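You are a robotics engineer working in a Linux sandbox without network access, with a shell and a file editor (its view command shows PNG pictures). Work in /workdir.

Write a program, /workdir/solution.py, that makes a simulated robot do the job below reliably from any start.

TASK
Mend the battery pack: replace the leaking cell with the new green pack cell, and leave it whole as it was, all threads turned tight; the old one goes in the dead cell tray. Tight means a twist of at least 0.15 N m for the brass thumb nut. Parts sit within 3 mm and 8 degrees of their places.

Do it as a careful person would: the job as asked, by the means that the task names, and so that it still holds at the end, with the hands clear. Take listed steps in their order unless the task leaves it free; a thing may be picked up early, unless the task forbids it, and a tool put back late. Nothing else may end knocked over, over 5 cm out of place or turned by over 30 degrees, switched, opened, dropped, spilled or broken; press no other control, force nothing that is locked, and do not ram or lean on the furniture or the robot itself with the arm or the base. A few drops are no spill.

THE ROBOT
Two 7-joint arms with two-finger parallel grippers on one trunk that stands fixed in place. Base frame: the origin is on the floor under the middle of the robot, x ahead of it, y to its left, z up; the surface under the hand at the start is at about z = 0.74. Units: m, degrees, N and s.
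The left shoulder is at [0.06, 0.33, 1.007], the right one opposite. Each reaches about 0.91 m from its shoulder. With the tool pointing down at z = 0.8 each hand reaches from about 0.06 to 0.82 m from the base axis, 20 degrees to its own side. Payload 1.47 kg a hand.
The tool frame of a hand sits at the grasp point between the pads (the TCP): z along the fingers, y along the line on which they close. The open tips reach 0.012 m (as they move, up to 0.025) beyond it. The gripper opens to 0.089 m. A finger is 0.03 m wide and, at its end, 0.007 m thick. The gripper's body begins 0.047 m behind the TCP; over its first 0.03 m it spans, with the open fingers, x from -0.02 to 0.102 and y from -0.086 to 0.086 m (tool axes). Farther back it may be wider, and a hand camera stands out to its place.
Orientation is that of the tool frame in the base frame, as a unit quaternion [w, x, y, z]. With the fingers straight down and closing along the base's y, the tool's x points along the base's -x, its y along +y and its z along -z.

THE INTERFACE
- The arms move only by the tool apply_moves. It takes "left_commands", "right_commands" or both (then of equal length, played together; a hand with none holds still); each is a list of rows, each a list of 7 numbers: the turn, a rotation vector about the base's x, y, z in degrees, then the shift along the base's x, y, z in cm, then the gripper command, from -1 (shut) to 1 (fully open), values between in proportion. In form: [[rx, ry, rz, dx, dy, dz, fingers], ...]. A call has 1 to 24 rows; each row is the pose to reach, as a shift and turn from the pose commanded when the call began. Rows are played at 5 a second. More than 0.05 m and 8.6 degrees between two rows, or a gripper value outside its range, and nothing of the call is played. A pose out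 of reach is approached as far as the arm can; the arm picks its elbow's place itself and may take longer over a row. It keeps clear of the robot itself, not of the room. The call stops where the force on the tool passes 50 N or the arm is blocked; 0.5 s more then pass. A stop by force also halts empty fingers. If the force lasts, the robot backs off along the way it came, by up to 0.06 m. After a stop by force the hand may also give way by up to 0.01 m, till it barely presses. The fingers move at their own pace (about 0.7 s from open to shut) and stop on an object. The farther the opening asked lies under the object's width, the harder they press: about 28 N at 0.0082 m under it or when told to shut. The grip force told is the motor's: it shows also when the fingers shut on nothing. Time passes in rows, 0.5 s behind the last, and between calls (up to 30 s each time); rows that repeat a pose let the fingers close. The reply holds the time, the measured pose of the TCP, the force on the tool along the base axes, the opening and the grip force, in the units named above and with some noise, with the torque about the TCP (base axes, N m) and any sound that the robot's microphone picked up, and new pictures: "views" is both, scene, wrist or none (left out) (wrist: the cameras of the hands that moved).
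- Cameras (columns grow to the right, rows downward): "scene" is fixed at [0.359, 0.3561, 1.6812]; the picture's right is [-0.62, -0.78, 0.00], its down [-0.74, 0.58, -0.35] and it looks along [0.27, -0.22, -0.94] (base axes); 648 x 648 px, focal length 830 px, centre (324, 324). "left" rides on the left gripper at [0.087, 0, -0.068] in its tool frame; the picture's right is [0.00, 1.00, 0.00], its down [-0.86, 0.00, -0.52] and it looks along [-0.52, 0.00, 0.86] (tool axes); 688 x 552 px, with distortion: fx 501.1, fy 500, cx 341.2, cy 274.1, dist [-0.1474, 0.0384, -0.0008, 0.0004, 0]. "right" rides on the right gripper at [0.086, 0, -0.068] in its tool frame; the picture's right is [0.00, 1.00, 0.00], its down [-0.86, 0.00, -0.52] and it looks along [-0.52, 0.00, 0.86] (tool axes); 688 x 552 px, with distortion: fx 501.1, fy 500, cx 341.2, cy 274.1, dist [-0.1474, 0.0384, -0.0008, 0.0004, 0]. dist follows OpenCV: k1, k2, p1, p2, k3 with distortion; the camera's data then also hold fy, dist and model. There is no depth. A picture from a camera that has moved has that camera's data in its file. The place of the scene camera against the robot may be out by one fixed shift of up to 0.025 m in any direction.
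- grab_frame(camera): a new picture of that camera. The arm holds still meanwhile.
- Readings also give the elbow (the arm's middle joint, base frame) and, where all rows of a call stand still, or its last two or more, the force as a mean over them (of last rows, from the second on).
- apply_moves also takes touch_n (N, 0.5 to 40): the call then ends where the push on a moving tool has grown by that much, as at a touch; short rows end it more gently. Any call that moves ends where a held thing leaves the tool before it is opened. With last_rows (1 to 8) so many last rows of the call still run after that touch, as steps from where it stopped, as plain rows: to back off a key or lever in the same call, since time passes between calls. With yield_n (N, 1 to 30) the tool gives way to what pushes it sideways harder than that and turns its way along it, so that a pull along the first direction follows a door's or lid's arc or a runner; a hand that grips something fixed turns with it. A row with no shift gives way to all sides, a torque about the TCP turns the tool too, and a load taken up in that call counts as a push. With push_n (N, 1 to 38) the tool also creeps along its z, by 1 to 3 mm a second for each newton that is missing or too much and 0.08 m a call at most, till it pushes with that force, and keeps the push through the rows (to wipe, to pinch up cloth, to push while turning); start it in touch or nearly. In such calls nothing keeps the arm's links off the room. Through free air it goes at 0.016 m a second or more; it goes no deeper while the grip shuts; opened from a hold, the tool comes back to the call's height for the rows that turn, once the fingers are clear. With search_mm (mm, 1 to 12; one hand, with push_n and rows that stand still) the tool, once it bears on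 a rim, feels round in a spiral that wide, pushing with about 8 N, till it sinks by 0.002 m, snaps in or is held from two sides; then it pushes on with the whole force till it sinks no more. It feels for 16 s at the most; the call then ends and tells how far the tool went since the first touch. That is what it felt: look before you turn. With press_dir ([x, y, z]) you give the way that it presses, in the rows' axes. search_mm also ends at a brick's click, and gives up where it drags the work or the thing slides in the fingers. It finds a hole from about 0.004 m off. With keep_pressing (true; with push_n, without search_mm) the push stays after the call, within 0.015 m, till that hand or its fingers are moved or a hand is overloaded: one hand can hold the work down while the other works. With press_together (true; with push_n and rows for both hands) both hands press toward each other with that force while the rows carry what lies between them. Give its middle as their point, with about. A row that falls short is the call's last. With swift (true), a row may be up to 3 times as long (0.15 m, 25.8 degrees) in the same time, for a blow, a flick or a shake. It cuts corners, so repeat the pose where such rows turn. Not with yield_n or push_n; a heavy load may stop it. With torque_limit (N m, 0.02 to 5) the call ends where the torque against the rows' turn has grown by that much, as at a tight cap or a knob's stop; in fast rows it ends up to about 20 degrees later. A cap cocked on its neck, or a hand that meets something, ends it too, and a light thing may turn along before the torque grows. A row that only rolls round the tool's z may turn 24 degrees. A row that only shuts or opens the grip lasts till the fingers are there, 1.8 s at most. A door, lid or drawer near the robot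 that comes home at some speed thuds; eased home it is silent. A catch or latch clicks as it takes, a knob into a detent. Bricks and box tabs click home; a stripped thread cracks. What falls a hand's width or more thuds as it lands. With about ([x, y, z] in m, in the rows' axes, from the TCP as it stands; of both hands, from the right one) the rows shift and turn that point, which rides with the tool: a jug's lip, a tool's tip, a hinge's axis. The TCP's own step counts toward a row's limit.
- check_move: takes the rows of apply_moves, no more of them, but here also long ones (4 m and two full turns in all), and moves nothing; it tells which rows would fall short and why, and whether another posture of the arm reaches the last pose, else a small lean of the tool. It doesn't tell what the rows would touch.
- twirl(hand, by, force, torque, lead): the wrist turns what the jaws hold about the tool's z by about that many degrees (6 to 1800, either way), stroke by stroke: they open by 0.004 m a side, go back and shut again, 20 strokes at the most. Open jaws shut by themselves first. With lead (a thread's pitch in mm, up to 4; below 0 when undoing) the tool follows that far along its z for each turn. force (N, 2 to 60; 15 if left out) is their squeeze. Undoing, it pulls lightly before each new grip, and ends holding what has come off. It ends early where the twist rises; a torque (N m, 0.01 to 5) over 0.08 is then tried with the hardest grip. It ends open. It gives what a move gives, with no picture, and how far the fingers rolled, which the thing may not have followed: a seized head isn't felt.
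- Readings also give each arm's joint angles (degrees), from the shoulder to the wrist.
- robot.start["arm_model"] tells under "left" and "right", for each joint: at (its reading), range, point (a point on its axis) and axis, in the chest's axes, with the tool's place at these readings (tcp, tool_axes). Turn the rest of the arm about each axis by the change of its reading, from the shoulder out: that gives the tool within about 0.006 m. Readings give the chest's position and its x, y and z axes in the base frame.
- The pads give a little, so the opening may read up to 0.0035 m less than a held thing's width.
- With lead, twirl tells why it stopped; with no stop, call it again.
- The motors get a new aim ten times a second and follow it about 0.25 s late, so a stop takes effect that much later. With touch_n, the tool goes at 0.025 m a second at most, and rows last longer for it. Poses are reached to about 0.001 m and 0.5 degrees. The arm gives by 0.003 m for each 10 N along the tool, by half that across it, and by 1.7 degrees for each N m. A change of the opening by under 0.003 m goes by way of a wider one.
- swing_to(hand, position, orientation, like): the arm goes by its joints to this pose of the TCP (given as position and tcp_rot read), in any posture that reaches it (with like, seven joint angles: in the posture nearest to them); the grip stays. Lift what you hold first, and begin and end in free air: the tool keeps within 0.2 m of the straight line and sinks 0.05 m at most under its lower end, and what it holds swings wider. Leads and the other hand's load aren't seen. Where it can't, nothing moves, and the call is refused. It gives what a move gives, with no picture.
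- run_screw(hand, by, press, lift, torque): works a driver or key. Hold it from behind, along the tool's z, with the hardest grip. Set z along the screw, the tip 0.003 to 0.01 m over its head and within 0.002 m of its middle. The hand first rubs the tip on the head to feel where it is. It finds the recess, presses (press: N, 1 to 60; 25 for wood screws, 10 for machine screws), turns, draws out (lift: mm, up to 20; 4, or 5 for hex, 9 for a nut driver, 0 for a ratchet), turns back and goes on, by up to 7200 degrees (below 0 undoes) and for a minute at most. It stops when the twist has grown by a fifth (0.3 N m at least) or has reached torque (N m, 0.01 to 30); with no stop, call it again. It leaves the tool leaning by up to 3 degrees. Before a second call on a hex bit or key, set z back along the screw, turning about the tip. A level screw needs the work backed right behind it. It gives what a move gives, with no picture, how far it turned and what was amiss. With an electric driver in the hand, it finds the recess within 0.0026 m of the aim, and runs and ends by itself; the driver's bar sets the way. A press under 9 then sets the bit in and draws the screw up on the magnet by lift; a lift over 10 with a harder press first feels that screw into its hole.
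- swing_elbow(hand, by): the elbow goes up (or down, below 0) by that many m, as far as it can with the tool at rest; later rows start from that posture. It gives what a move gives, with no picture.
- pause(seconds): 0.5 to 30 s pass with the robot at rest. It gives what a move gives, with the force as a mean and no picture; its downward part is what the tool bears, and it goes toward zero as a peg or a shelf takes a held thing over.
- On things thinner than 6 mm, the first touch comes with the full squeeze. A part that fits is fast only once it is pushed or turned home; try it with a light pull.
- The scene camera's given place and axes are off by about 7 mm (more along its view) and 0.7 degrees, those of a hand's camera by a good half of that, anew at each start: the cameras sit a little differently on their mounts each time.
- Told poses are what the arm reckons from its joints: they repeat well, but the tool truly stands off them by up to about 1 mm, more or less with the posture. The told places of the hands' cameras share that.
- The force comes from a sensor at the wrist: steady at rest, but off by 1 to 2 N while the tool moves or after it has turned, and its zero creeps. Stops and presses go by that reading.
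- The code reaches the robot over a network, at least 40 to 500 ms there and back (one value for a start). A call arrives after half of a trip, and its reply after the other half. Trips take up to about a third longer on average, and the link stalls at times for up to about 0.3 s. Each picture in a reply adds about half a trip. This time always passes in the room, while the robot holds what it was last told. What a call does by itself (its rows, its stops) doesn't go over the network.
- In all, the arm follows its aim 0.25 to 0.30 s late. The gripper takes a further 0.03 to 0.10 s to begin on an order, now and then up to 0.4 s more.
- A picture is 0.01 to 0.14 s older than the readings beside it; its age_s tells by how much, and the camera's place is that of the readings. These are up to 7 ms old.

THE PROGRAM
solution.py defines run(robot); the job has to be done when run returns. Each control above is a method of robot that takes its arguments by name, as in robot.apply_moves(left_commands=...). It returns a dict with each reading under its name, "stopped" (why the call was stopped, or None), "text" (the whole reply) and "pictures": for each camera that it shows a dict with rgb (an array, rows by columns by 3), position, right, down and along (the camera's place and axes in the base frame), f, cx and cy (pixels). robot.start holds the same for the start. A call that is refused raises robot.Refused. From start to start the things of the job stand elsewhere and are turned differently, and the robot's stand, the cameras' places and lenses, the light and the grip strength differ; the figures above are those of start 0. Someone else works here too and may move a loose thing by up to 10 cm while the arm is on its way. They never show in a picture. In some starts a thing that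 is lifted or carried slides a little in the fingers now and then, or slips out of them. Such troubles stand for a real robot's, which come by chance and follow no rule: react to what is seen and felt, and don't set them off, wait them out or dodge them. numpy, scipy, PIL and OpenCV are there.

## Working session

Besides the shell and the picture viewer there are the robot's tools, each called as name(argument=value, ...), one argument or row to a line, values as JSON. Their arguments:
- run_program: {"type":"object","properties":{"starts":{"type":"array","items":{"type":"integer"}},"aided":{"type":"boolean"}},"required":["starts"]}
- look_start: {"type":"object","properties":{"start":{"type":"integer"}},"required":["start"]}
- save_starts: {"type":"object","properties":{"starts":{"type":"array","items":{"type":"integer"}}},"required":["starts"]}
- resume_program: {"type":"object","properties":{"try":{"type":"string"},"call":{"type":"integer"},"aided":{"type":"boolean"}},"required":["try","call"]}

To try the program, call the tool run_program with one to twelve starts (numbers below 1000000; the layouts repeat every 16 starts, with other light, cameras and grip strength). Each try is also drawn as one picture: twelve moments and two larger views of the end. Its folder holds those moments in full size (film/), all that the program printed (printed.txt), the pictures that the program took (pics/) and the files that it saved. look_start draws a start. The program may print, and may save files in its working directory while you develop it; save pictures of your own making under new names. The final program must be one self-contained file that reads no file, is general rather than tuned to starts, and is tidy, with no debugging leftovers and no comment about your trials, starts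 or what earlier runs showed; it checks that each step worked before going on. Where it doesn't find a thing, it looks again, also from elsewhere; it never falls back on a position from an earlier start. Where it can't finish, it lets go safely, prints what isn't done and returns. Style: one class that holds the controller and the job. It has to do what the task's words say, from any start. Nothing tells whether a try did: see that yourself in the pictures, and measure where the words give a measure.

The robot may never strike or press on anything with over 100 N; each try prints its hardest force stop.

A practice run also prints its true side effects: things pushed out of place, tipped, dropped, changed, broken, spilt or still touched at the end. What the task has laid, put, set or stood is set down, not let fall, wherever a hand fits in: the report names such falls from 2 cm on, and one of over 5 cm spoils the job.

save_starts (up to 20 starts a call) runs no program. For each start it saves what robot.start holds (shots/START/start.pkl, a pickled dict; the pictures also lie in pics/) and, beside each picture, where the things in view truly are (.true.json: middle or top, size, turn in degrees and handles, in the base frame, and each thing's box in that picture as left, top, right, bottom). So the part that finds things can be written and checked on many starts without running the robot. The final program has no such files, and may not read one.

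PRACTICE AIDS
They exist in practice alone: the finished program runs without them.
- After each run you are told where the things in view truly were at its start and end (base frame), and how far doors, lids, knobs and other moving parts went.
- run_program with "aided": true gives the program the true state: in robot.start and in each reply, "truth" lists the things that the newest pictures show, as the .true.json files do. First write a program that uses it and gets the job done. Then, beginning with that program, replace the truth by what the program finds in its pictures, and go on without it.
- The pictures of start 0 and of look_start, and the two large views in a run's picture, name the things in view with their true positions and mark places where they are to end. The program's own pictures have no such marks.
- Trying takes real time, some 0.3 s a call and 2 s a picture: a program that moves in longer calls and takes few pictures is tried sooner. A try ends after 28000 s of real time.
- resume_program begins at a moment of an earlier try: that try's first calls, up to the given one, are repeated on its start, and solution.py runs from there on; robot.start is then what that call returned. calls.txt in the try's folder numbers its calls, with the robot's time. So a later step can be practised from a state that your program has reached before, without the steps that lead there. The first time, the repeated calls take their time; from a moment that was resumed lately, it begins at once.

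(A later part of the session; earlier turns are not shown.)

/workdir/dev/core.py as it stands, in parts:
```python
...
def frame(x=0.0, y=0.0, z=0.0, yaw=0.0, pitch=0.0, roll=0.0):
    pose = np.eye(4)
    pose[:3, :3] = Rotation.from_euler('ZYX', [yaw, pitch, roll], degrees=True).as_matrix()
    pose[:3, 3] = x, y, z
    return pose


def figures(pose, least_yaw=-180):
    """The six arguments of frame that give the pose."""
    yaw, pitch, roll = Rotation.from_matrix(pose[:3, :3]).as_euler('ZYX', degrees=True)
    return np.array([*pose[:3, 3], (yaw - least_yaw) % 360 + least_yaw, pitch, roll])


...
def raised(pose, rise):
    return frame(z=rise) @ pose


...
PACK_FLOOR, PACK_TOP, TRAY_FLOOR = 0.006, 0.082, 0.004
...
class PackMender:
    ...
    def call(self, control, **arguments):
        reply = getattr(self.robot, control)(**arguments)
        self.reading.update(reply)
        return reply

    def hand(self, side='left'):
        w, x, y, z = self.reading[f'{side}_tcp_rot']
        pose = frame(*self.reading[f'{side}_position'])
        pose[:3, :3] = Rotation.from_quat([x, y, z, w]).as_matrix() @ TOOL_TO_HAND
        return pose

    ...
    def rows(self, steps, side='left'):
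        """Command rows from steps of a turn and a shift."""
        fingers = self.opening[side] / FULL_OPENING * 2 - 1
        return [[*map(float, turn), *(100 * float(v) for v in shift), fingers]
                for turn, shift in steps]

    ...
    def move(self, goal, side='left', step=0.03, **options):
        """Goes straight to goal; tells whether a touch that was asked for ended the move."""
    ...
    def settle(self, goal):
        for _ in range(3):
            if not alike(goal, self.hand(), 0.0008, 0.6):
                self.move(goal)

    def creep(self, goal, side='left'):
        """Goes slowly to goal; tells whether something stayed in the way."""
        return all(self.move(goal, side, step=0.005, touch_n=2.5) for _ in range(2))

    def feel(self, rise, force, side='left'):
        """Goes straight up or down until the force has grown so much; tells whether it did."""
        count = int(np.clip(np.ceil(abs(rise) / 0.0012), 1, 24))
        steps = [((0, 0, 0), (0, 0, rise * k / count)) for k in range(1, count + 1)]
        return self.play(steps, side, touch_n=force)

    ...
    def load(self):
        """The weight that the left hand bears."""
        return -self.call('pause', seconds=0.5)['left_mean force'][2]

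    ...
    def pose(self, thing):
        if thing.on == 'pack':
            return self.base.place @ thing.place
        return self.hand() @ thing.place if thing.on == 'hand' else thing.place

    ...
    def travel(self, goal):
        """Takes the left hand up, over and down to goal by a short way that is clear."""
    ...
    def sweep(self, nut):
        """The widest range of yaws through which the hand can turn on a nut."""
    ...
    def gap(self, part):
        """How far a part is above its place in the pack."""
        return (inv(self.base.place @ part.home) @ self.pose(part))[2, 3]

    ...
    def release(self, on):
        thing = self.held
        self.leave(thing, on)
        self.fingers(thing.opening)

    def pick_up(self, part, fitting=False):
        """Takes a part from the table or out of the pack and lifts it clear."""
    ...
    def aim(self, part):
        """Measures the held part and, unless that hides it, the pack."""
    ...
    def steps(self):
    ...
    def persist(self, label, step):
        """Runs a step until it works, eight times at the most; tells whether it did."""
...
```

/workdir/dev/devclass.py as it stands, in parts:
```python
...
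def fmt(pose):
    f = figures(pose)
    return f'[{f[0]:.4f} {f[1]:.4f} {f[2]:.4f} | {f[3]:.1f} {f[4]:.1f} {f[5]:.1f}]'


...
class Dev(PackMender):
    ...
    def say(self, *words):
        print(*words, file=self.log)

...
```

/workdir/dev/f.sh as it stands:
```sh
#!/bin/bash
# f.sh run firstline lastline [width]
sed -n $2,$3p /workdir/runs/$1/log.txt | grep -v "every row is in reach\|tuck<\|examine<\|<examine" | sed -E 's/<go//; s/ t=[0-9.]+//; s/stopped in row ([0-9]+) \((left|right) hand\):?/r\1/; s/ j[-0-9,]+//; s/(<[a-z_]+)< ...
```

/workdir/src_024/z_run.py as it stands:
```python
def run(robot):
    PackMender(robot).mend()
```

```bash
cd /workdir && cat build.py; ls dev; dev/f.sh 025_start14 1510 1600 175 | grep -v VIEW | head -60
```

```text
"""build.py [tail]: joins src/*.py into solution.py; with a tail, the dev class and that tail's run()."""
import sys, glob
parts = [open(f).read() for f in sorted(glob.glob('/workdir/src/[a-y]_*.py'))]
text = '\n'.join(p.rstrip('\n') + '\n' for p in parts)
open('/workdir/dev/core.py', 'w').write(text)
if len(sys.argv) > 1:
    if sys.argv[1] != 'core':
        text += '\n\n' + open('/workdir/dev/devclass.py').read() + '\n\n' + open(f'/workdir/dev/tail_{sys.argv[1]}.py').read()
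        open('/workdir/solution.py', 'w').write(text)
else:
    open('/workdir/solution.py', 'w').write(text + '\n\n' + open('/workdir/src/z_run.py').read())
compile(text, 'solution.py', 'exec')
print(len(text.split('\n')), 'lines')
base.py
core.py
devclass.py
err.py
f.sh
fk.py
geo1.py
geo2.py
geo3.py
lg.sh
mask1.py
mont.py
nutseat.py
off.py
off2.py
show.py
sub.py
tail_all.py
tail_survey.py
vis.py
1155 move<seat [4] l[0.3807 0.1535 0.8629 | -165.4 1.2 -0.3] F[-0.1, -0.2, -0.7] T0.0 w0.0236 sw29
1156 move<travel [2] l[0.3797 0.1540 0.8614 | -164.9 1.0 0.1] F[0.2, -0.2, -0.5] T-0.01 w0.0236 sw29
   gauge thumb nut v165 [-0.0006 0.0007 -0.0273 | 0.0 -0.9 -0.0] d[-0.2  0.   0.6] sup 0.59 score 16/13
   fit pack(table) v[165] [0.4259 0.1998 0.7406 | -134.4 0.0 0.0] sup 0.76 seen 0.43 d [0.0001 -0.0002 0.0000 | 0.1 0.0 0.0]
   fit studs(pack) v[165] [0.4257 0.1997 0.7406 | -134.4 0.0 0.0] sup 1.00 seen 0.44 d [0.0002 -0.0001 0.0000 | 0.0 0.0 0.0]
1158 move<settle [2] l[0.3781 0.1538 0.8622 | -165.4 0.6 -0.0] F[0.0, -0.1, -0.6] T0.0 w0.0236 sw29 cpu1.1
1159 move<settle [2] l[0.3789 0.1527 0.8620 | -164.9 1.1 0.2] F[0.1, 0.2, -0.6] T0.0 w0.0236 sw29
1160 move<creep [5, 2.5] l[0.3786 0.1541 0.8440 | -164.9 1.0 0.1] F[0.0, 0.0, -0.2] T0.0 w0.0236 sw27
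   gauge thumb nut v166 [-0.0006 0.0008 -0.0273 | 0.0 -0.6 -0.0] d[-0.   0.1 -0.1] sup 0.59 score 16/17
   fit pack(table) v[166] [0.4256 0.1996 0.7406 | -134.5 0.0 0.0] sup 0.66 seen 0.35 d [0.0001 0.0000 0.0000 | -0.1 0.0 0.0]
   fit studs(pack) v[166] [0.4258 0.1997 0.7406 | -134.5 0.0 0.0] sup 0.72 seen 0.21 d [-0.0003 0.0001 -0.0000 | 0.0 0.0 0.0]
1162 feel<seat [16, 2.5] l[0.3786 0.1537 0.8348 | -164.9 1.0 0.0] F[1.3, 0.2, -3.1] T-0.02 w0.0236 sw26 STOP r9 
   gap of thumb nut: 4.88 mm
1163 fingers<release [2] l[0.3786 0.1540 0.8361 | -164.9 1.0 0.0] F[0.0, -0.3, -0.4] T0.0 w0.0364 sw26
   chose [0.3810 0.1541 0.8355 | 164.8 0.0 0.0] [0.015  0.0149 0.0149 0.0149]
1165 move<travel [3] l[0.3785 0.1538 0.8702 | -164.9 1.0 0.0] F[0.1, 0.0, -0.2] T0.0 w0.0364 sw31
1166 move<travel [6] l[0.3807 0.1537 0.9008 | 164.7 0.1 -0.1] F[0.1, 0.0, -0.1] T-0.01 w0.0364 sw27
   fit pack(table) v[167] [0.4253 0.1989 0.7406 | -134.7 0.0 0.0] sup 0.87 seen 0.77 d [0.0010 0.0002 0.0000 | -0.2 0.0 0.0]
1169 move<creep [15, 2.5] l[0.3809 0.1536 0.8353 | 164.8 0.1 -0.0] F[0.3, -0.1, 0.2] T-0.01 w0.0364 sw28
   fit pack(table) v[168] [0.4252 0.1989 0.7406 | -134.6 0.0 0.0] sup 0.84 seen 0.41 d [-0.0000 -0.0001 0.0000 | 0.0 0.0 0.0]
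1173 roll<rewind [6] l[0.3806 0.1537 0.8352 | -74.8 -0.4 -0.1] F[-0.1, 0.0, 0.3] T-0.03 w0.0364 sw70
1174 screw<fasten twirl['left', 180, 60, 0.22, 0.8] l[0.3802 0.1552 0.8351 | 105.5 -0.1 -0.1] F[0.1, 0.1, 0.2] T-0.01 w0.0356 sw17
1176 roll<rewind [8] l[0.3805 0.1547 0.8352 | -74.5 0.2 0.1] F[0.2, 0.4, 0.1] T-0.05 w0.0356 sw67
1177 screw<fasten twirl['left', 180, 60, 0.22, 0.8] l[0.3804 0.1541 0.8348 | 106.0 0.1 -0.1] F[0.0, 0.1, 0.1] T-0.02 w0.0356 sw16
1180 roll<rewind [8] l[0.3803 0.1545 0.8351 | -74.9 0.4 0.3] F[0.1, 0.6, 0.2] T-0.04 w0.0356 sw70
1181 screw<fasten twirl['left', 180, 60, 0.22, 0.8] l[0.3806 0.1551 0.8349 | 106.3 0.1 -0.1] F[0.0, 0.1, 0.1] T0.0 w0.0356 sw15
1184 roll<rewind [8] l[0.3808 0.1556 0.8352 | -75.0 0.1 0.3] F[-0.4, 0.3, 0.4] T-0.02 w0.0356 sw70
1185 screw<fasten twirl['left', 180, 60, 0.22, 0.8] l[0.3804 0.1550 0.8346 | 105.9 0.1 -0.2] F[0.0, -0.1, 0.2] T-0.01 w0.0356 sw17
1187 roll<rewind [8] l[0.3804 0.1555 0.8348 | -74.9 -0.3 0.1] F[0.2, 0.2, 0.2] T-0.03 w0.0356 sw67
1188 screw<fasten twirl['left', 180, 60, 0.22, 0.8] l[0.3803 0.1552 0.8345 | 106.0 -0.4 0.0] F[0.0, 0.0, 0.3] T0.0 w0.0356 sw16
1190 roll<rewind [8] l[0.3801 0.1556 0.8344 | -74.6 -0.1 0.2] F[-0.5, 0.3, 0.3] T-0.01 w0.0356 sw66
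1191 screw<fasten twirl['left', 180, 60, 0.22, 0.8] l[0.3801 0.1552 0.8342 | 106.4 0.6 -0.3] F[0.0, 0.1, 0.0] T0.0 w0.0356 sw16
1194 roll<rewind [8] l[0.3803 0.1549 0.8335 | -75.0 0.5 0.1] F[0.0, -0.3, 0.6] T-0.03 w0.0356 sw70
1195 screw<fasten twirl['left', 180, 60, 0.22, 0.8] l[0.3803 0.1555 0.8329 | 106.1 -0.6 0.2] F[0.1, 0.0, 0.3] T0.0 w0.0356 sw15
1197 roll<rewind [8] l[0.3802 0.1558 0.8328 | -74.8 -0.6 0.2] F[0.0, -0.1, 0.2] T-0.02 w0.0356 sw67
1198 screw<fasten twirl['left', 180, 60, 0.22, 0.8] l[0.3800 0.1561 0.8325 | 106.1 0.6 0.1] F[0.1, -0.1, 0.3] T-0.01 w0.0352 sw16
1201 roll<rewind [8] l[0.3798 0.1553 0.8322 | -75.0 0.6 0.1] F[0.0, 0.2, 0.5] T-0.03 w0.0356 sw70
1202 screw<fasten twirl['left', 180, 60, 0.22, 0.8] l[0.3799 0.1568 0.8320 | 106.0 -0.4 0.2] F[-0.2, -0.2, 0.2] T0.01 w0.0356 sw15
1204 roll<rewind [8] l[0.3799 0.1569 0.8325 | -75.0 -0.6 0.5] F[0.2, 0.0, 0.4] T-0.02 w0.0356 sw67
1205 screw<fasten twirl['left', 180, 60, 0.22, 0.8] l[0.3789 0.1567 0.8315 | 106.0 0.4 -0.2] F[0.1, -0.1, 0.1] T0.0 w0.0352 sw16
1207 roll<rewind [8] l[0.3797 0.1567 0.8312 | -74.7 0.5 0.1] F[-0.1, -0.2, 0.0] T-0.03 w0.0352 sw66
1208 screw<fasten twirl['left', 180, 60, 0.22, 0.8] l[0.3795 0.1562 0.8309 | 106.1 -0.2 0.3] F[0.1, -0.2, 0.1] T0.0 w0.0352 sw15
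1210 roll<rewind [8] l[0.3792 0.1565 0.8307 | -74.7 -0.3 0.7] F[0.0, -0.1, 0.3] T-0.02 w0.0352 sw67
1211 screw<fasten twirl['left', 180, 60, 0.22, 0.8] l[0.3786 0.1578 0.8307 | 106.0 0.4 -0.2] F[0.3, -0.1, 0.1] T0.0 w0.0352 sw16
1213 roll<rewind [8] l[0.3789 0.1579 0.8311 | -74.5 0.5 -0.1] F[-0.1, 0.0, -0.1] T-0.02 w0.0352 sw66
1214 screw<fasten twirl['left', 180, 60, 0.22, 0.8] l[0.3788 0.1589 0.8308 | -105.8 0.2 -0.0] F[0.3, -0.1, 0.0] T0.0 w0.0352 sw34 STOP the twist at the wrist rose to
1215 fingers<screw [2] l[0.3788 0.1589 0.8308 | -105.8 0.2 -0.0] F[0.1, -0.2, -0.1] T-0.01 w0.0352 sw34
1216 move<screw [3] l[0.3784 0.1584 0.8708 | -105.8 0.2 -0.0] F[0.1, -0.3, -0.1] T-0.01 w0.0352 sw38
1217 fingers<search [2] l[0.3784 0.1584 0.8710 | -105.8 0.2 -0.0] F[0.2, -0.3, 0.1] T-0.01 w0.0604 sw38
   fit pack(table) v[169] [0.4281 0.2007 0.7406 | 44.0 0.0 0.0] sup 0.64 seen 0.99 d [-0.0033 0.0008 0.0000 | 178.7 0.0 0.0]
   fit pack(table) v[169] [0.4261 0.1834 0.7406 | 134.1 0.0 0.0] sup 0.30 seen 0.98 d [0.0104 0.0115 0.0000 | -91.3 0.0 0.0]
   fit pack(table) v[169] [0.4253 0.2001 0.7406 | -136.0 0.0 0.0] sup 0.84 seen 0.99 d [-0.0009 -0.0007 0.0000 | -1.3 0.0 0.0]
   fit pack(table) v[169] [0.4306 0.1845 0.7406 | -46.0 0.0 0.0] sup 0.26 seen 0.98 d [0.0065 0.0140 0.0000 | 88.7 0.0 0.0]
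   chose [0.3793 0.1556 0.8306 | -106.6 0.0 0.0] [0.015  0.0149 0.0149 0.0149]
1222 move<travel [6] l[0.3793 0.1548 0.8696 | -107.0 0.2 -0.4] F[0.2, -0.2, 0.1] T-0.01 w0.0604 sw25
1223 move<touch_top [2] l[0.3796 0.1551 0.8551 | -106.9 0.2 0.1] F[-0.1, -0.3, 0.0] T0.0 w0.0604 sw24
1224 fingers<touch_top [2] l[0.3797 0.1552 0.8552 | -106.9 0.2 0.1] F[-0.1, -0.2, 0.1] T0.01 w0.0 sw24
1225 feel<touch_top [19, 2.5] l[0.3799 0.1555 0.8413 | -106.9 0.2 0.1] F[0.1, -0.1, 0.6] T-0.01 w0.0 sw22 STOP r14
1226 move<touch_top [4] l[0.3793 0.1557 0.8628 | -106.8 -0.2 0.3] F[0.1, -0.1, -0.2] T-0.02 w0.0 sw26
   top of thumb nut: -1.20 mm
```

```bash
cd /workdir && cat dev/tail_all.py && cat > dev/tail_nut.py <<'E'
def run(robot):
    global DROPS
    DROPS = 0
    d = Dev(robot)
    d.first, d.last = 0, 99
    try:
        for label, step in d.steps()[:2]:
            d.persist(label, step)
        nut = d.nuts[0]
        trials = [((0, 0), 'search'), ((0.0015, 0), 'search'), ((0, 0), 'push'), ((-0.002, 0.001), 'search'), ((0, 0.0025), 'search'), ((0, 0), 'search'), ((0, -0.0025), 'search')]
        for nudge, method in trials:
            d.pick_up(nut)
            d.say('== TRIAL', nudge, method)
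            yaw = np.mean(d.sweep(nut)) + figures(nut.place)[3] - figures(d.base.place)[3]
            nut.home = frame(*nut.home[:3, 3], yaw)
            home = frame(*nudge) @ nut.home
            goal = lambda rise: raised(d.base.place @ home @ inv(nut.place), rise)
            high, low = PACK_TOP + 0.012 - home[2, 3], nut.entry + 0.003
            d.travel(goal(high))
            d.aim(nut)
            d.settle(goal(high))
            d.creep(goal(low))
            d.aim(nut)
            d.settle(goal(low))

            def tell(word):
                rel = inv(d.base.place @ frame(*nut.home[:3, 3])) @ d.pose(nut)
                inhand = inv(d.hand())[:3, :3] @ d.base.place[:3, :3] @ rel[:3, 3]
                d.say(f'## {word} rel {(rel[:3, 3] * 1000).round(1)} in hand axes {(inhand * 1000).round(1)} F {d.reading["left_force"]}')
            d.feel(-low - 0.003, 2.5 if method == 'search' else 9)
            tell('first ' + method)
            for _ in range(3):
                if d.gap(nut) > 0.0065:
                    reply = d.call('apply_moves', left_commands=d.rows([((0, 0, 0), (0, 0, 0))] * 6), push_n=6, search_mm=4)
                    d.say('## text', reply['text'][:900].replace('\n', ' | '))
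                    tell('search')
            d.load()
            tell('rest')
            before = d.base.place
            d.aim(nut)
            d.say('## pack moved', fmt(inv(before) @ d.base.place))
            if d.gap(nut) > 0.0075:
                d.say('## FAILED')
                break
            d.release('pack')
            nut.place = raised(nut.home, d.gap(nut))
            d.move(raised(d.hand(), 0.03))
    except Exception:
        d.say(traceback.format_exc()); print(traceback.format_exc())
    d.say('== END', d.reading['time_s'])
E
python build.py nut
```

```text
def run(robot):
    go(robot)
1751 lines
```

run_program(
  starts=[14,3,6,9,11,1],
  aided=true,
)

```text
start 14: the program ran to its end; ended at 345 s after 194 calls; force stops 0; side effects: pack spare holder was pushed out of place; pack nut0 is still touched; picture: runs/026_start14/film.png
truly, at the start (base frame, m): battery pack base middle [0.423, 0.2, 0.776], turned -132.0 degrees; battery pack cover middle [0.423, 0.2, 0.789], turned -132.0 degrees; green pack cell middle [0.689, 0.297, 0.749], turned -114.0 degrees; brass thumb nut middle [0.466, 0.248, 0.809], turned -132.0 degrees; brass thumb nut middle [0.38, 0.153, 0.809], turned -132.0 degrees; dead cell tray top [0.606, 0.445, 0.744], turned 90.0 degrees; yellow rig plug middle [0.519, -0.044, 0.745], turned 90.0 degrees; battery box switch middle [0.636, -0.069, 0.827], turned to -12.0 degrees (shut -12.0, open 12.0); yellow banana lead middle [0.408, -0.07, 0.742]; yellow rig plug middle [0.519, -0.096, 0.745], turned 90.0 degrees; battery box middle [0.666, -0.07, 0.782], turned -90.0 degrees; black rig plug middle [0.527, -0.154, 0.745], turned 90.0 degrees; black banana lead middle [0.416, -0.18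, 0.742]; spare cell holder middle [0.616, 0.32, 0.749], turned -90.0 degrees; black rig plug middle [0.527, -0.206, 0.745], turned 90.0 degrees; ammeter middle [0.666, -0.202, 0.802], turned -90.0 degrees
truly, at the end (base frame, m): battery pack base middle [0.455, 0.311, 0.776], turned 96.0 degrees; battery pack cover middle [0.455, 0.311, 0.789], turned 96.0 degrees; green pack cell middle [0.689, 0.297, 0.749], turned -114.0 degrees; brass thumb nut middle [0.46, 0.248, 0.849], turned 134.0 degrees; brass thumb nut middle [0.448, 0.375, 0.809], turned 96.0 degrees; dead cell tray top [0.61, 0.485, 0.744], turned 92.0 degrees; spare cell holder middle [0.624, 0.374, 0.749], turned -112.0 degrees; dead cell tray middle [0.61, 0.485, 0.752], turned -88.0 degrees; yellow rig plug middle [0.519, -0.044, 0.745], turned 90.0 degrees; red rig plug middle [0.523, -0.265, 0.745], turned 90.0 degrees; yellow banana lead middle [0.408, -0.07, 0.742]; black banana lead middle [0.416, -0.18, 0.742]; black rig plug middle [0.527, -0.206, 0.745], turned 90.0 degrees; battery box switch middle [0.636, -0.069, 0.827], turned to -12.0 degrees (shut -12.0, open 12.0); converter middle [0.666, -0.358, 0.787], turned -90.0 degrees; yellow rig plug middle [0.519, -0.096, 0.745], turned 90.0 degrees
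truly, parts that move: battery box switch turns from -12 (shut) to 12 (open) degrees: -12 at the start, -12 to -12 on the way, -12 at the end
Traceback (most recent call last):
  File "solution.py", line 1720, in run
    d.aim(nut)
    ~~~~~^^^^^
  File "solution.py", line 1210, in aim
    self.look(self.base, view)
    ~~~~~~~~~^^^^^^^^^^^^^^^^^
  File "solution.py", line 994, in look
    raise RuntimeError(f'the {thing.name} is not where it was')
RuntimeError: the pack is not where it was

start 3: the program ran to its end; ended at 432 s after 255 calls; force stops 0; side effects: pack cover is still touched; picture: runs/026_start3/film.png
truly, at the start (base frame, m): battery pack base middle [0.666, 0.07, 0.776], turned -42.0 degrees; battery pack cover middle [0.666, 0.07, 0.789], turned -42.0 degrees; green pack cell middle [0.56, 0.21, 0.749], turned -159.0 degrees; brass thumb nut middle [0.618, 0.113, 0.809], turned -42.0 degrees; brass thumb nut middle [0.714, 0.028, 0.809], turned -42.0 degrees; dead cell tray top [0.656, 0.395, 0.744], turned 90.0 degrees; yellow banana lead middle [0.458, -0.12, 0.742]; yellow rig plug middle [0.569, -0.094, 0.745], turned 90.0 degrees; yellow rig plug middle [0.569, -0.146, 0.745], turned 90.0 degrees; black banana lead middle [0.466, -0.23, 0.742]; battery box switch middle [0.686, -0.119, 0.827], turned to -12.0 degrees (shut -12.0, open 12.0); black rig plug middle [0.577, -0.204, 0.745], turned 90.0 degrees; black rig plug middle [0.577, -0.256, 0.745], turned 90.0 degrees; battery box middle [0.716, -0.12, 0.782], turned -90.0 degrees; red rig plug middle [0.573, -0.315, 0.745], turned 90.0 degrees; ammeter middle [0.716, -0.252, 0.802], turned -90.0 degrees
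truly, at the end (base frame, m): battery pack base middle [0.619, 0.092, 0.776], turned -36.0 degrees; battery pack cover middle [0.619, 0.092, 0.789], turned -36.0 degrees; green pack cell middle [0.56, 0.21, 0.749], turned -159.0 degrees; brass thumb nut middle [0.567, 0.13, 0.814], turned 137.0 degrees; brass thumb nut middle [0.671, 0.055, 0.809], turned -36.0 degrees; dead cell tray top [0.656, 0.395, 0.744], turned 90.0 degrees; spare cell holder middle [0.666, 0.27, 0.749], turned -90.0 degrees; yellow rig plug middle [0.569, -0.094, 0.745], turned 90.0 degrees; battery box switch middle [0.686, -0.119, 0.827], turned to -12.0 degrees (shut -12.0, open 12.0); battery box middle [0.716, -0.12, 0.782], turned -90.0 degrees; yellow rig plug middle [0.569, -0.146, 0.745], turned 90.0 degrees; yellow banana lead middle [0.458, -0.12, 0.742]; dead cell tray middle [0.656, 0.395, 0.752], turned -90.0 degrees; battery pack leaflet middle [0.92, 0.184, 0.873], turned -91.0 degrees; black rig plug middle [0.577, -0.204, 0.745], turned 90.0 degrees; black banana lead middle [0.466, -0.23, 0.742]
truly, parts that move: battery box switch turns from -12 (shut) to 12 (open) degrees: -12 at the start, -12 to -12 on the way, -12 at the end
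Traceback (most recent call last):
  File "solution.py", line 1712, in run
    d.pick_up(nut)
    ~~~~~~~~~^^^^^
  File "solution.py", line 1106, in pick_up
    load = self.unscrew(part)
  File "solution.py", line 1252, in unscrew
    self.reach_for(nut)
    ~~~~~~~~~~~~~~^^^^^
  File "solution.py", line 1072, in reach_for
    raise RuntimeError(f'something is in the way of the {thing.name}')
RuntimeError: something is in the way of the thumb nut

start 6: the program ran to its end; ended at 333 s after 157 calls; force stops 0; side effects: pack nut0 is still touched; picture: runs/026_start6/film.png
truly, at the start (base frame, m): battery pack base middle [0.446, 0.224, 0.776], turned -126.0 degrees; battery pack cover middle [0.446, 0.224, 0.789], turned -126.0 degrees; green pack cell middle [0.425, 0.392, 0.749], turned 170.0 degrees; brass thumb nut middle [0.483, 0.276, 0.809], turned -126.0 degrees; brass thumb nut middle [0.408, 0.172, 0.809], turned -126.0 degrees; dead cell tray top [0.506, 0.545, 0.744], turned 90.0 degrees; battery box switch middle [0.536, 0.031, 0.827], turned to -12.0 degrees (shut -12.0, open 12.0); battery box middle [0.566, 0.03, 0.782], turned -90.0 degrees; ammeter middle [0.566, -0.102, 0.802], turned -90.0 degrees; yellow rig plug middle [0.419, 0.004, 0.745], turned 90.0 degrees; black rig plug middle [0.427, -0.054, 0.745], turned 90.0 degrees; yellow rig plug middle [0.419, 0.056, 0.745], turned 90.0 degrees; black rig plug middle [0.427, -0.106, 0.745], turned 90.0 degrees; red rig plug middle [0.423, -0.165, 0.745], turned 90.0 degrees; yellow banana lead middle [0.308, 0.03, 0.742]; black banana lead middle [0.316, -0.08, 0.742]
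truly, at the end (base frame, m): battery pack base middle [0.522, 0.318, 0.776], turned 52.0 degrees; battery pack cover middle [0.522, 0.318, 0.789], turned 52.0 degrees; green pack cell middle [0.425, 0.392, 0.749], turned 170.0 degrees; brass thumb nut middle [0.484, 0.266, 0.849], turned -50.0 degrees; brass thumb nut middle [0.562, 0.369, 0.809], turned 52.0 degrees; dead cell tray top [0.506, 0.549, 0.744], turned 89.0 degrees; spare cell holder middle [0.489, 0.438, 0.749], turned -112.0 degrees; battery box switch middle [0.536, 0.031, 0.827], turned to -12.0 degrees (shut -12.0, open 12.0); yellow rig plug middle [0.419, 0.056, 0.745], turned 90.0 degrees; battery box middle [0.566, 0.03, 0.782], turned -90.0 degrees; battery pack leaflet middle [0.759, 0.269, 0.873], turned -87.0 degrees; yellow rig plug middle [0.419, 0.004, 0.745], turned 90.0 degrees; dead cell tray middle [0.506, 0.549, 0.752], turned -91.0 degrees; load box middle [0.566, -0.418, 0.789], turned -90.0 degrees; yellow banana lead middle [0.308, 0.03, 0.742]; converter middle [0.566, -0.258, 0.787], turned -90.0 degrees
truly, parts that move: battery box switch turns from -12 (shut) to 12 (open) degrees: -12 at the start, -12 to -12 on the way, -12 at the end
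Traceback (most recent call last):
  File "solution.py", line 1720, in run
    d.aim(nut)
    ~~~~~^^^^^
  File "solution.py", line 1210, in aim
    self.look(self.base, view)
    ~~~~~~~~~^^^^^^^^^^^^^^^^^
  File "solution.py", line 994, in look
    raise RuntimeError(f'the {thing.name} is not where it was')
RuntimeError: the pack is not where it was

start 9: the program ran to its end; ended at 496 s after 270 calls; force stops 0; side effects: pack nut0 is still touched; picture: runs/026_start9/film.png
truly, at the start (base frame, m): battery pack base middle [0.553, 0.193, 0.776], turned -94.0 degrees; battery pack cover middle [0.553, 0.193, 0.789], turned -94.0 degrees; green pack cell middle [0.7, 0.086, 0.749], turned -1.0 degrees; brass thumb nut middle [0.557, 0.257, 0.809], turned -94.0 degrees; brass thumb nut middle [0.548, 0.129, 0.809], turned -94.0 degrees; dead cell tray top [0.656, 0.395, 0.744], turned 90.0 degrees; battery box switch middle [0.686, -0.119, 0.827], turned to -12.0 degrees (shut -12.0, open 12.0); yellow rig plug middle [0.569, -0.094, 0.745], turned 90.0 degrees; yellow banana lead middle [0.458, -0.12, 0.742]; yellow rig plug middle [0.569, -0.146, 0.745], turned 90.0 degrees; battery box middle [0.716, -0.12, 0.782], turned -90.0 degrees; black rig plug middle [0.577, -0.204, 0.745], turned 90.0 degrees; black banana lead middle [0.466, -0.23, 0.742]; black rig plug middle [0.577, -0.256, 0.745], turned 90.0 degrees; ammeter middle [0.716, -0.252, 0.802], turned -90.0 degrees; spare cell holder middle [0.666, 0.27, 0.749], turned -90.0 degrees
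truly, at the end (base frame, m): battery pack base middle [0.578, 0.196, 0.776], turned -65.0 degrees; battery pack cover middle [0.578, 0.196, 0.789], turned -65.0 degrees; green pack cell middle [0.7, 0.086, 0.749], turned -1.0 degrees; brass thumb nut middle [0.552, 0.261, 0.848], turned 84.0 degrees; brass thumb nut middle [0.604, 0.138, 0.809], turned -65.0 degrees; dead cell tray top [0.656, 0.395, 0.744], turned 90.0 degrees; spare cell holder middle [0.666, 0.27, 0.749], turned -90.0 degrees; dead cell tray middle [0.656, 0.395, 0.752], turned -90.0 degrees; battery pack leaflet middle [0.881, 0.223, 0.873], turned -94.0 degrees; black banana lead middle [0.466, -0.23, 0.742]; red rig plug middle [0.573, -0.315, 0.745], turned 90.0 degrees; yellow rig plug middle [0.569, -0.094, 0.745], turned 90.0 degrees; yellow banana lead middle [0.458, -0.12, 0.742]; converter middle [0.716, -0.408, 0.787], turned -90.0 degrees; yellow rig plug middle [0.569, -0.146, 0.745], turned 90.0 degrees; battery box middle [0.716, -0.12, 0.782], turned -90.0 degrees
truly, parts that move: battery box switch turns from -12 (shut) to 12 (open) degrees: -12 at the start, -12 to -12 on the way, -12 at the end
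Traceback (most recent call last):
  File "solution.py", line 1720, in run
    d.aim(nut)
    ~~~~~^^^^^
  File "solution.py", line 1210, in aim
    self.look(self.base, view)
    ~~~~~~~~~^^^^^^^^^^^^^^^^^
  File "solution.py", line 994, in look
    raise RuntimeError(f'the {thing.name} is not where it was')
RuntimeError: the pack is not where it was

start 11: the program ran to its end; ended at 288 s after 151 calls; force stops 0; side effects: pack nut0 is still touched; picture: runs/026_start11/film.png
truly, at the start (base frame, m): battery pack base middle [0.555, 0.164, 0.776], turned -22.0 degrees; battery pack cover middle [0.555, 0.164, 0.789], turned -22.0 degrees; green pack cell middle [0.731, 0.157, 0.749], turned -133.0 degrees; brass thumb nut middle [0.496, 0.188, 0.809], turned -22.0 degrees; brass thumb nut middle [0.615, 0.14, 0.809], turned -22.0 degrees; dead cell tray top [0.656, 0.445, 0.744], turned 90.0 degrees; yellow banana lead middle [0.458, -0.07, 0.742]; yellow rig plug middle [0.569, -0.044, 0.745], turned 90.0 degrees; yellow rig plug middle [0.569, -0.096, 0.745], turned 90.0 degrees; battery box switch middle [0.686, -0.069, 0.827], turned to -12.0 degrees (shut -12.0, open 12.0); black banana lead middle [0.466, -0.18, 0.742]; black rig plug middle [0.577, -0.154, 0.745], turned 90.0 degrees; black rig plug middle [0.577, -0.206, 0.745], turned 90.0 degrees; battery box middle [0.716, -0.07, 0.782], turned -90.0 degrees; red rig plug middle [0.573, -0.265, 0.745], turned 90.0 degrees; ammeter middle [0.716, -0.202, 0.802], turned -90.0 degrees
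truly, at the end (base frame, m): battery pack base middle [0.464, 0.132, 0.776], turned -120.0 degrees; battery pack cover middle [0.464, 0.132, 0.789], turned -120.0 degrees; green pack cell middle [0.731, 0.157, 0.749], turned -133.0 degrees; brass thumb nut middle [0.498, 0.187, 0.846], turned 60.0 degrees; brass thumb nut middle [0.432, 0.076, 0.809], turned -120.0 degrees; dead cell tray top [0.656, 0.445, 0.744], turned 90.0 degrees; spare cell holder middle [0.666, 0.32, 0.749], turned -90.0 degrees; yellow rig plug middle [0.569, -0.044, 0.745], turned 90.0 degrees; yellow banana lead middle [0.458, -0.07, 0.742]; battery box switch middle [0.686, -0.069, 0.827], turned to -12.0 degrees (shut -12.0, open 12.0); dead cell tray middle [0.656, 0.445, 0.752], turned -90.0 degrees; battery box middle [0.716, -0.07, 0.782], turned -90.0 degrees; converter middle [0.716, -0.358, 0.787], turned -90.0 degrees; battery pack leaflet middle [0.902, 0.301, 0.873], turned -93.0 degrees; load box middle [0.716, -0.518, 0.789], turned -90.0 degrees
truly, parts that move: battery box switch turns from -12 (shut) to 12 (open) degrees: -12 at the start, -12 to -12 on the way, -12 at the end
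Traceback (most recent call last):
  File "solution.py", line 1720, in run
    d.aim(nut)
    ~~~~~^^^^^
  File "solution.py", line 1210, in aim
    self.look(self.base, view)
    ~~~~~~~~~^^^^^^^^^^^^^^^^^
  File "solution.py", line 994, in look
    raise RuntimeError(f'the {thing.name} is not where it was')
RuntimeError: the pack is not where it was

start 1: the program ran to its end; ended at 280 s after 147 calls; force stops 0; side effects: pack nut0 is still touched; picture: runs/026_start1/film.png
truly, at the start (base frame, m): battery pack base middle [0.553, 0.197, 0.776], turned -121.0 degrees; battery pack cover middle [0.553, 0.197, 0.789], turned -121.0 degrees; green pack cell middle [0.554, 0.044, 0.749], turned -82.0 degrees; brass thumb nut middle [0.586, 0.252, 0.809], turned -121.0 degrees; brass thumb nut middle [0.52, 0.142, 0.809], turned -121.0 degrees; dead cell tray top [0.706, 0.395, 0.744], turned 90.0 degrees; yellow banana lead middle [0.508, -0.12, 0.742]; yellow rig plug middle [0.619, -0.094, 0.745], turned 90.0 degrees; battery box switch middle [0.736, -0.119, 0.827], turned to -12.0 degrees (shut -12.0, open 12.0); yellow rig plug middle [0.619, -0.146, 0.745], turned 90.0 degrees; black banana lead middle [0.516, -0.23, 0.742]; black rig plug middle [0.627, -0.204, 0.745], turned 90.0 degrees; dead cell tray middle [0.706, 0.395, 0.752], turned -90.0 degrees; spare cell holder middle [0.716, 0.27, 0.749], turned -90.0 degrees
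truly, at the end (base frame, m): battery pack base middle [0.551, 0.208, 0.776], turned -128.0 degrees; battery pack cover middle [0.551, 0.208, 0.789], turned -128.0 degrees; green pack cell middle [0.554, 0.044, 0.749], turned -82.0 degrees; brass thumb nut middle [0.59, 0.258, 0.814], turned 146.0 degrees; brass thumb nut middle [0.511, 0.157, 0.809], turned -128.0 degrees; dead cell tray top [0.706, 0.395, 0.744], turned 90.0 degrees; spare cell holder middle [0.716, 0.27, 0.749], turned -90.0 degrees; dead cell tray middle [0.706, 0.395, 0.752], turned -90.0 degrees; battery pack leaflet middle [0.92, 0.223, 0.873], turned -105.0 degrees; yellow rig plug middle [0.619, -0.094, 0.745], turned 90.0 degrees; red rig plug middle [0.623, -0.315, 0.745], turned 90.0 degrees; yellow banana lead middle [0.508, -0.12, 0.742]; battery box switch middle [0.736, -0.119, 0.827], turned to -12.0 degrees (shut -12.0, open 12.0); yellow rig plug middle [0.619, -0.146, 0.745], turned 90.0 degrees; battery box middle [0.766, -0.12, 0.782], turned -90.0 degrees; converter middle [0.766, -0.408, 0.787], turned -90.0 degrees
truly, parts that move: battery box switch turns from -12 (shut) to 12 (open) degrees: -12 at the start, -12 to -12 on the way, -12 at the end
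Traceback (most recent call last):
  File "solution.py", line 1740, in run
    d.aim(nut)
    ~~~~~^^^^^
  File "solution.py", line 1210, in aim
    self.look(self.base, view)
    ~~~~~~~~~^^^^^^^^^^^^^^^^^
  File "solution.py", line 994, in look
    raise RuntimeError(f'the {thing.name} is not where it was')
RuntimeError: the pack is not where it was
```

```bash
cd /workdir && for s in 14 6 11 1 9 3; do echo "--- $s"; grep "##\|TRIAL" runs/026_start$s/log.txt | cut -c1-420; done
```

```text
--- 14
== TRIAL (0, 0) search
## first search rel [-0.5 -0.5  4.8] in hand axes [-0.2 -0.8  4.8] F [-0.1, 0.0, 0.1]
## rest rel [-0.5 -0.5  4.8] in hand axes [-0.2 -0.8  4.8] F [-0.2, 0.0, 0.1]
## pack moved [0.0005 -0.0003 0.0000 | 0.2 0.0 0.0]
== TRIAL (0.0015, 0) search
## first search rel [ 1.3 -0.2  9.6] in hand axes [1.  0.4 9.7] F [0.3, 0.5, -0.2]
## text time_s: 284.0 | left_position: [0.4626, 0.2499, 0.8348] | left_tcp_rot: [0.001, 0.996, 0.09, 0.004] | left_force: [-3.8, -5.9, 9.2] | left_mean force: [-0.17, 0.21, 5.49] | left_torque: [-0.2, 0.05, 0.0] | left_grip_width: 0.0232 | left_grip_force: 27.4 | left_joint angles: [97.9, 23.1, -86.9, 138.4, 33.6, 45.0, -3.3] | left_elbow: [0.0961, 0.2059, 1.2751] | right_position: [0.4196, -0.3602, 1.0599] | right_t
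## search rel [-1.5 -6.6  3.5] in hand axes [ 2.8 -6.1  3.6] F [-3.8, -5.9, 9.2]
## rest rel [-1.5 -6.7  3.5] in hand axes [ 2.7 -6.2  3.6] F [-3.6, -6.0, 8.9]
## pack moved [-0.0005 -0.0022 0.0000 | 3.9 0.0 0.0]
== TRIAL (0, 0) push
--- 6
== TRIAL (0, 0) search
## first search rel [-0.1  0.6  9.2] in hand axes [-0.6  0.5  9.1] F [-0.3, 0.0, -0.1]
## text time_s: 255.9 | left_position: [0.4844, 0.2691, 0.8342] | left_tcp_rot: [0.002, 0.995, 0.1, 0.012] | left_force: [2.0, -4.1, 5.1] | left_mean force: [0.29, 0.4, 5.17] | left_torque: [-0.02, 0.04, 0.02] | left_grip_width: 0.0236 | left_grip_force: 27.8 | left_joint angles: [88.5, 23.9, -80.9, 135.4, 34.6, 44.6, -5.6] | left_elbow: [0.1149, 0.2051, 1.2709] | right_position: [0.4196, -0.3601, 1.0602] | right_tcp
## search rel [1.1 4.2 3.4] in hand axes [-2.1  3.9  3.4] F [2.0, -4.1, 5.1]
## rest rel [1.  4.2 3.4] in hand axes [-2.2  3.8  3.4] F [2.0, -4.1, 5.3]
## pack moved [0.0018 -0.0016 0.0000 | -5.2 0.0 0.0]
== TRIAL (0.0015, 0) search
--- 11
== TRIAL (0, 0) search
## first search rel [ 0.1 -0.1  7.6] in hand axes [-0.3  0.2  7.6] F [0.0, -0.2, -0.5]
## text time_s: 222.6 | left_position: [0.4956, 0.1886, 0.8317] | left_tcp_rot: [-0.003, 0.992, 0.129, 0.012] | left_force: [-0.4, -0.6, -0.6] | left_mean force: [-1.02, -0.19, 4.94] | left_torque: [-0.01, 0.03, 0.01] | left_grip_width: 0.0234 | left_grip_force: 27.7 | left_joint angles: [84.4, 22.9, -67.5, 129.6, 29.8, 44.1, 11.5] | left_elbow: [0.1209, 0.2029, 1.2691] | right_position: [0.4198, -0.36, 1.0601] | rig
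## search rel [-1.4 -0.7  3. ] in hand axes [ 1.5 -0.3  3.1] F [-0.4, -0.6, -0.6]
## rest rel [-1.4 -0.7  3. ] in hand axes [ 1.5 -0.3  3.1] F [0.2, 0.1, -0.4]
## pack moved [-0.0003 -0.0009 0.0000 | -0.3 0.0 0.0]
== TRIAL (0.0015, 0) search
--- 1
== TRIAL (0, 0) search
## first search rel [-0.3  0.4  4.9] in hand axes [-0.4  0.1  4.9] F [0.2, 0.4, 0.2]
## rest rel [-0.3  0.4  4.9] in hand axes [-0.4  0.1  4.9] F [0.0, 0.2, -0.1]
## pack moved [0.0005 0.0002 0.0000 | -0.2 0.0 0.0]
== TRIAL (0.0015, 0) search
## first search rel [1.5 0.5 9.9] in hand axes [0.6 1.4 9.9] F [0.2, 0.3, 0.0]
## text time_s: 278.3 | left_position: [0.5914, 0.2576, 0.8359] | left_tcp_rot: [0.0, 0.995, 0.1, 0.006] | left_force: [-7.8, 1.0, 7.4] | left_mean force: [-0.25, 0.41, 5.43] | left_torque: [0.08, 0.09, -0.16] | left_grip_width: 0.0233 | left_grip_force: 26.7 | left_joint angles: [55.0, 33.1, -53.0, 110.4, 33.2, 52.4, -3.0] | left_elbow: [0.201, 0.201, 1.2349] | right_position: [0.4194, -0.3599, 1.0602] | right_tcp_r
## search rel [-10.2  -1.1   4.3] in hand axes [-6.3 -8.2  4.2] F [-7.8, 1.0, 7.4]
## rest rel [-10.3  -1.    4.3] in hand axes [-6.4 -8.2  4.2] F [-7.8, 1.1, 6.8]
--- 9
== TRIAL (0, 0) search
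## first search rel [0.1 0.1 4.4] in hand axes [-0.2  0.1  4.4] F [0.6, 0.0, 0.0]
## rest rel [0.1 0.1 4.4] in hand axes [-0.2  0.1  4.4] F [0.5, 0.1, 0.0]
## pack moved [-0.0005 0.0004 0.0000 | -0.1 0.0 0.0]
== TRIAL (0.0015, 0) search
## first search rel [ 1.1 -0.3  7.9] in hand axes [0.6 0.9 7.9] F [0.0, 0.5, 0.2]
## text time_s: 315.9 | left_position: [0.5527, 0.2595, 0.8363] | left_tcp_rot: [-0.001, 0.991, 0.131, 0.009] | left_force: [-2.3, 0.5, 0.9] | left_mean force: [-0.94, 0.47, 5.27] | left_torque: [-0.04, 0.04, 0.0] | left_grip_width: 0.024 | left_grip_force: 26.9 | left_joint angles: [64.1, 27.8, -59.4, 120.1, 31.7, 48.5, 1.1] | left_elbow: [0.1709, 0.2059, 1.254] | right_position: [0.4195, -0.3601, 1.0604] | right_tc
## search rel [ 1.  -3.2  3.8] in hand axes [ 3.3 -0.1  3.8] F [-2.3, 0.5, 0.9]
## rest rel [ 1.  -3.1  3.8] in hand axes [ 3.2 -0.   3.8] F [-2.5, 0.3, 0.7]
## pack moved [0.0006 -0.0025 0.0000 | 0.6 0.0 0.0]
== TRIAL (0, 0) push
## first push rel [-0.1  0.4  4.9] in hand axes [-0.4  0.   4.9] F [-0.2, 0.0, 0.4]
## rest rel [-0.1  0.5  4.9] in hand axes [-0.5  0.1  4.9] F [0.1, 0.0, 0.1]
## pack moved [-0.0003 -0.0002 0.0000 | -0.1 0.0 0.0]
== TRIAL (-0.002, 0.001) search
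--- 3
== TRIAL (0, 0) search
## first search rel [ 0.1 -0.   4.6] in hand axes [-0.1  0.1  4.6] F [0.5, -0.1, 0.7]
## rest rel [ 0.1 -0.   4.6] in hand axes [-0.1  0.1  4.6] F [0.4, -0.5, 0.6]
## pack moved [0.0002 -0.0004 0.0000 | 0.1 0.0 0.0]
== TRIAL (0.0015, 0) search
## first search rel [1.6 0.2 9.3] in hand axes [-1.1  1.2  9.3] F [0.2, 0.5, -0.3]
## text time_s: 303.5 | left_position: [0.5803, 0.1208, 0.8352] | left_tcp_rot: [-0.004, 0.987, 0.162, 0.006] | left_force: [0.8, 0.6, 1.1] | left_mean force: [-0.64, 0.62, 5.16] | left_torque: [0.01, 0.05, -0.02] | left_grip_width: 0.024 | left_grip_force: 28.0 | left_joint angles: [63.8, 36.0, -48.7, 104.1, 31.9, 54.3, 20.1] | left_elbow: [0.1839, 0.1681, 1.224] | right_position: [0.4195, -0.3599, 1.0598] | right_t
## search rel [-1.1 -1.9  4.8] in hand axes [2.1 0.1 4.8] F [0.8, 0.6, 1.1]
## rest rel [-1.1 -1.9  4.8] in hand axes [2.1 0.1 4.8] F [0.4, 0.1, 0.3]
## pack moved [-0.0013 -0.0007 0.0000 | 1.7 0.0 0.0]
== TRIAL (0, 0) push
## first push rel [-0.1  0.7  4.7] in hand axes [-0.5 -0.6  4.7] F [-0.5, -0.1, 0.7]
## rest rel [-0.1  0.7  4.7] in hand axes [-0.5 -0.6  4.7] F [0.0, -0.4, 0.3]
## pack moved [-0.0009 -0.0001 0.0000 | 0.1 0.0 0.0]
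== TRIAL (-0.002, 0.001) search
## first search rel [-0.7  0.9  9.1] in hand axes [-0.2 -1.1  9.1] F [1.3, -1.1, 0.5]
## text time_s: 418.6 | left_position: [0.569, 0.1303, 0.8346] | left_tcp_rot: [0.002, 0.994, 0.108, -0.002] | left_force: [-3.9, -6.5, 8.4] | left_mean force: [0.8, -0.77, 5.55] | left_torque: [-0.1, 0.13, -0.11] | left_grip_width: 0.0236 | left_grip_force: 27.6 | left_joint angles: [61.8, 32.4, -46.0, 107.2, 29.3, 53.0, 14.2] | left_elbow: [0.182, 0.1829, 1.2351] | right_position: [0.4193, -0.3601, 1.0598] | right_
## search rel [-11.8   6.    3.8] in hand axes [  4.  -12.6   3.8] F [-3.9, -6.5, 8.4]
## rest rel [-11.8   6.    3.8] in hand axes [  4.  -12.6   3.8] F [-4.1, -6.4, 8.3]
## pack moved [0.0024 0.0017 0.0000 | -2.0 0.0 0.0]
```

```bash
cd /workdir && tail -42 runs/026_start11/log.txt | cut -c1-210 | grep -v "^ *File\|~~"
```

```text
129 t=242.0 roll<rewind<unscrew<pick_up [7] l[0.4959 0.1874 0.8348 | 59.9 -0.3 -0.0] F[0.0, 0.0, 0.0] T-0.03 w0.0364 sw24 j85,25,-69,128,32,47,-125
130 t=243.1 load<grip<unscrew<pick_up pause[0.5] l[0.4962 0.1876 0.8342 | 60.2 -0.3 -0.0] F[0.1, -0.2, -0.1] T-0.03 w0.0364 sw24 j85,25,-69,128,32,47,-125
131 t=244.6 fingers<grip<unscrew<pick_up [2] l[0.4958 0.1879 0.8340 | 60.2 -0.2 0.1] F[-2.3, 0.9, 0.7] T-0.04 w0.0231 sw24 j85,25,-69,128,32,47,-125
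132 t=250.0 roll<unscrew<pick_up [23, 1] l[0.4963 0.1874 0.8343 | -30.1 -0.3 -0.2] F[-1.1, -1.1, -0.3] T-0.13 w0.0231 sw71 j94,68,-92,124,71,80,122
133 t=251.3 fingers<unscrew<pick_up [2] l[0.4966 0.1875 0.8350 | -29.9 -0.4 0.1] F[-0.1, 0.1, -0.4] T-0.02 w0.036 sw71 j94,68,-92,124,71,80,122
134 t=254.6 roll<rewind<unscrew<pick_up [13] l[0.4969 0.1881 0.8351 | 59.9 -0.3 -0.0] F[-0.3, 0.1, -0.3] T0.0 w0.036 sw24 j85,26,-70,128,33,48,-126
135 t=255.7 load<grip<unscrew<pick_up pause[0.5] l[0.4965 0.1882 0.8348 | 60.3 -0.2 0.0] F[-0.1, 0.1, -0.2] T0.0 w0.036 sw24 j86,26,-70,128,33,48,-125
136 t=256.9 fingers<grip<unscrew<pick_up [2] l[0.4965 0.1882 0.8348 | 60.3 -0.2 0.0] F[-0.1, 0.1, -0.3] T0.0 w0.0227 sw24 j86,26,-70,128,33,48,-125
137 t=260.7 roll<unscrew<pick_up [15, 1] l[0.4967 0.1872 0.8356 | -29.9 -0.2 0.2] F[0.6, -0.6, 0.0] T-0.01 w0.0227 sw71 j94,69,-92,124,71,80,122
138 t=262.0 fingers<unscrew<pick_up [2] l[0.4965 0.1872 0.8353 | -29.9 -0.3 0.1] F[0.1, 0.1, -0.1] T-0.01 w0.036 sw71 j94,69,-92,124,71,80,122
139 t=265.3 roll<rewind<unscrew<pick_up [13] l[0.4962 0.1874 0.8359 | 59.7 -0.4 0.3] F[-0.3, 0.2, 0.0] T-0.01 w0.036 sw25 j86,26,-70,128,33,48,-126
140 t=266.4 load<grip<unscrew<pick_up pause[0.5] l[0.4963 0.1875 0.8358 | 60.0 -0.4 0.3] F[-0.1, 0.1, 0.1] T0.0 w0.036 sw25 j86,26,-70,128,33,48,-126
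141 t=267.6 fingers<grip<unscrew<pick_up [2] l[0.4963 0.1875 0.8358 | 60.0 -0.4 0.3] F[-0.1, 0.1, 0.1] T0.0 w0.0227 sw25 j86,26,-70,128,33,48,-126
142 t=271.3 roll<unscrew<pick_up [15, 0.15] l[0.4964 0.1872 0.8360 | -29.8 -0.5 0.3] F[0.0, -0.2, 0.0] T0.0 w0.0227 sw72 j94,69,-93,124,72,80,122
143 t=272.4 load<comes_off<unscrew<pick_up pause[0.5] l[0.4963 0.1873 0.8359 | -30.0 -0.5 0.3] F[-0.2, 0.0, -0.2] T-0.01 w0.0227 sw72 j94,69,-93,124,72,80,122
144 t=273.9 feel<comes_off<unscrew<pick_up [4, 3.5] l[0.4963 0.1878 0.8396 | -30.0 -0.5 0.3] F[0.1, 0.0, -0.5] T0.0 w0.0227 sw72 j94,69,-93,124,71,80,122
145 t=275.0 load<comes_off<unscrew<pick_up pause[0.5] l[0.4963 0.1878 0.8395 | -30.0 -0.5 0.3] F[0.2, 0.0, -0.4] T0.0 w0.0227 sw72 j94,69,-93,124,71,80,122
146 t=279.1 feel<pick_up [17, 20] l[0.4961 0.1877 0.8594 | -30.0 -0.5 0.3] F[-0.2, 0.1, -0.1] T-0.01 w0.0227 sw71 j95,68,-95,123,69,82,122
147 t=280.2 load<pick_up pause[0.5] l[0.4961 0.1879 0.8593 | -30.0 -0.5 0.3] F[-0.1, -0.1, -0.2] T-0.01 w0.0227 sw71 j95,68,-95,123,69,82,122
148 t=281.2 move<pick_up [2] l[0.4968 0.1875 0.8627 | -30.0 -0.5 0.3] F[0.0, 0.0, -0.5] T0.0 w0.0227 sw71 j95,68,-96,123,68,82,122
== TRIAL (0.0015, 0) search
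149 t=282.8 tuck<move<travel swing_elbow['left', 0.08076274551829202] l[0.4964 0.1875 0.8629 | -30.0 -0.3 0.2] F[0.0, 0.1, -0.3] T0.0 w0.0227 sw51 j96,48,-89,124,54,67,130
150 t=287.7 move<travel [21] l[0.4972 0.1875 0.8704 | -164.8 -0.6 -0.1] F[0.1, 0.2, -0.1] T0.05 w0.0231 sw20 j89,20,-74,126,24,52,15
151 VIEW 18 aim
   gauge thumb nut v18 [-0.0030 0.0000 -0.0300 | 180.0 -0.7 -0.0] d[-2.4  0.  -2. ] sup 0.67 score 20/27
   fit pack(table) v[18] [0.5577 0.1636 0.7405 | -21.9 0.0 0.0] sup 0.08 seen 0.45 d [0.0024 0.0003 0.0000 | -0.1 0.0 0.0]
   fit pack(table) v[18] [0.4429 0.1237 0.7405 | 59.9 0.0 0.0] sup 0.10 seen 0.68 d [-0.0894 -0.0793 0.0000 | 81.7 0.0 0.0]
   fit pack(table) v[18] [0.4488 0.1272 0.7405 | 149.8 0.0 0.0] sup 0.18 seen 0.64 d [-0.0852 -0.0740 0.0000 | 171.6 0.0 0.0]
   fit pack(table) v[18] [0.4477 0.1227 0.7405 | -120.1 0.0 0.0] sup 0.12 seen 0.56 d [-0.0846 -0.0786 0.0000 | -98.3 0.0 0.0]
   fit pack(table) v[18] [0.4471 0.1271 0.7405 | -30.1 0.0 0.0] sup 0.17 seen 0.66 d [-0.0868 -0.0747 0.0000 | -8.3 0.0 0.0]
Traceback (most recent call last):
RuntimeError: the pack is not where it was

== END 287.7
```

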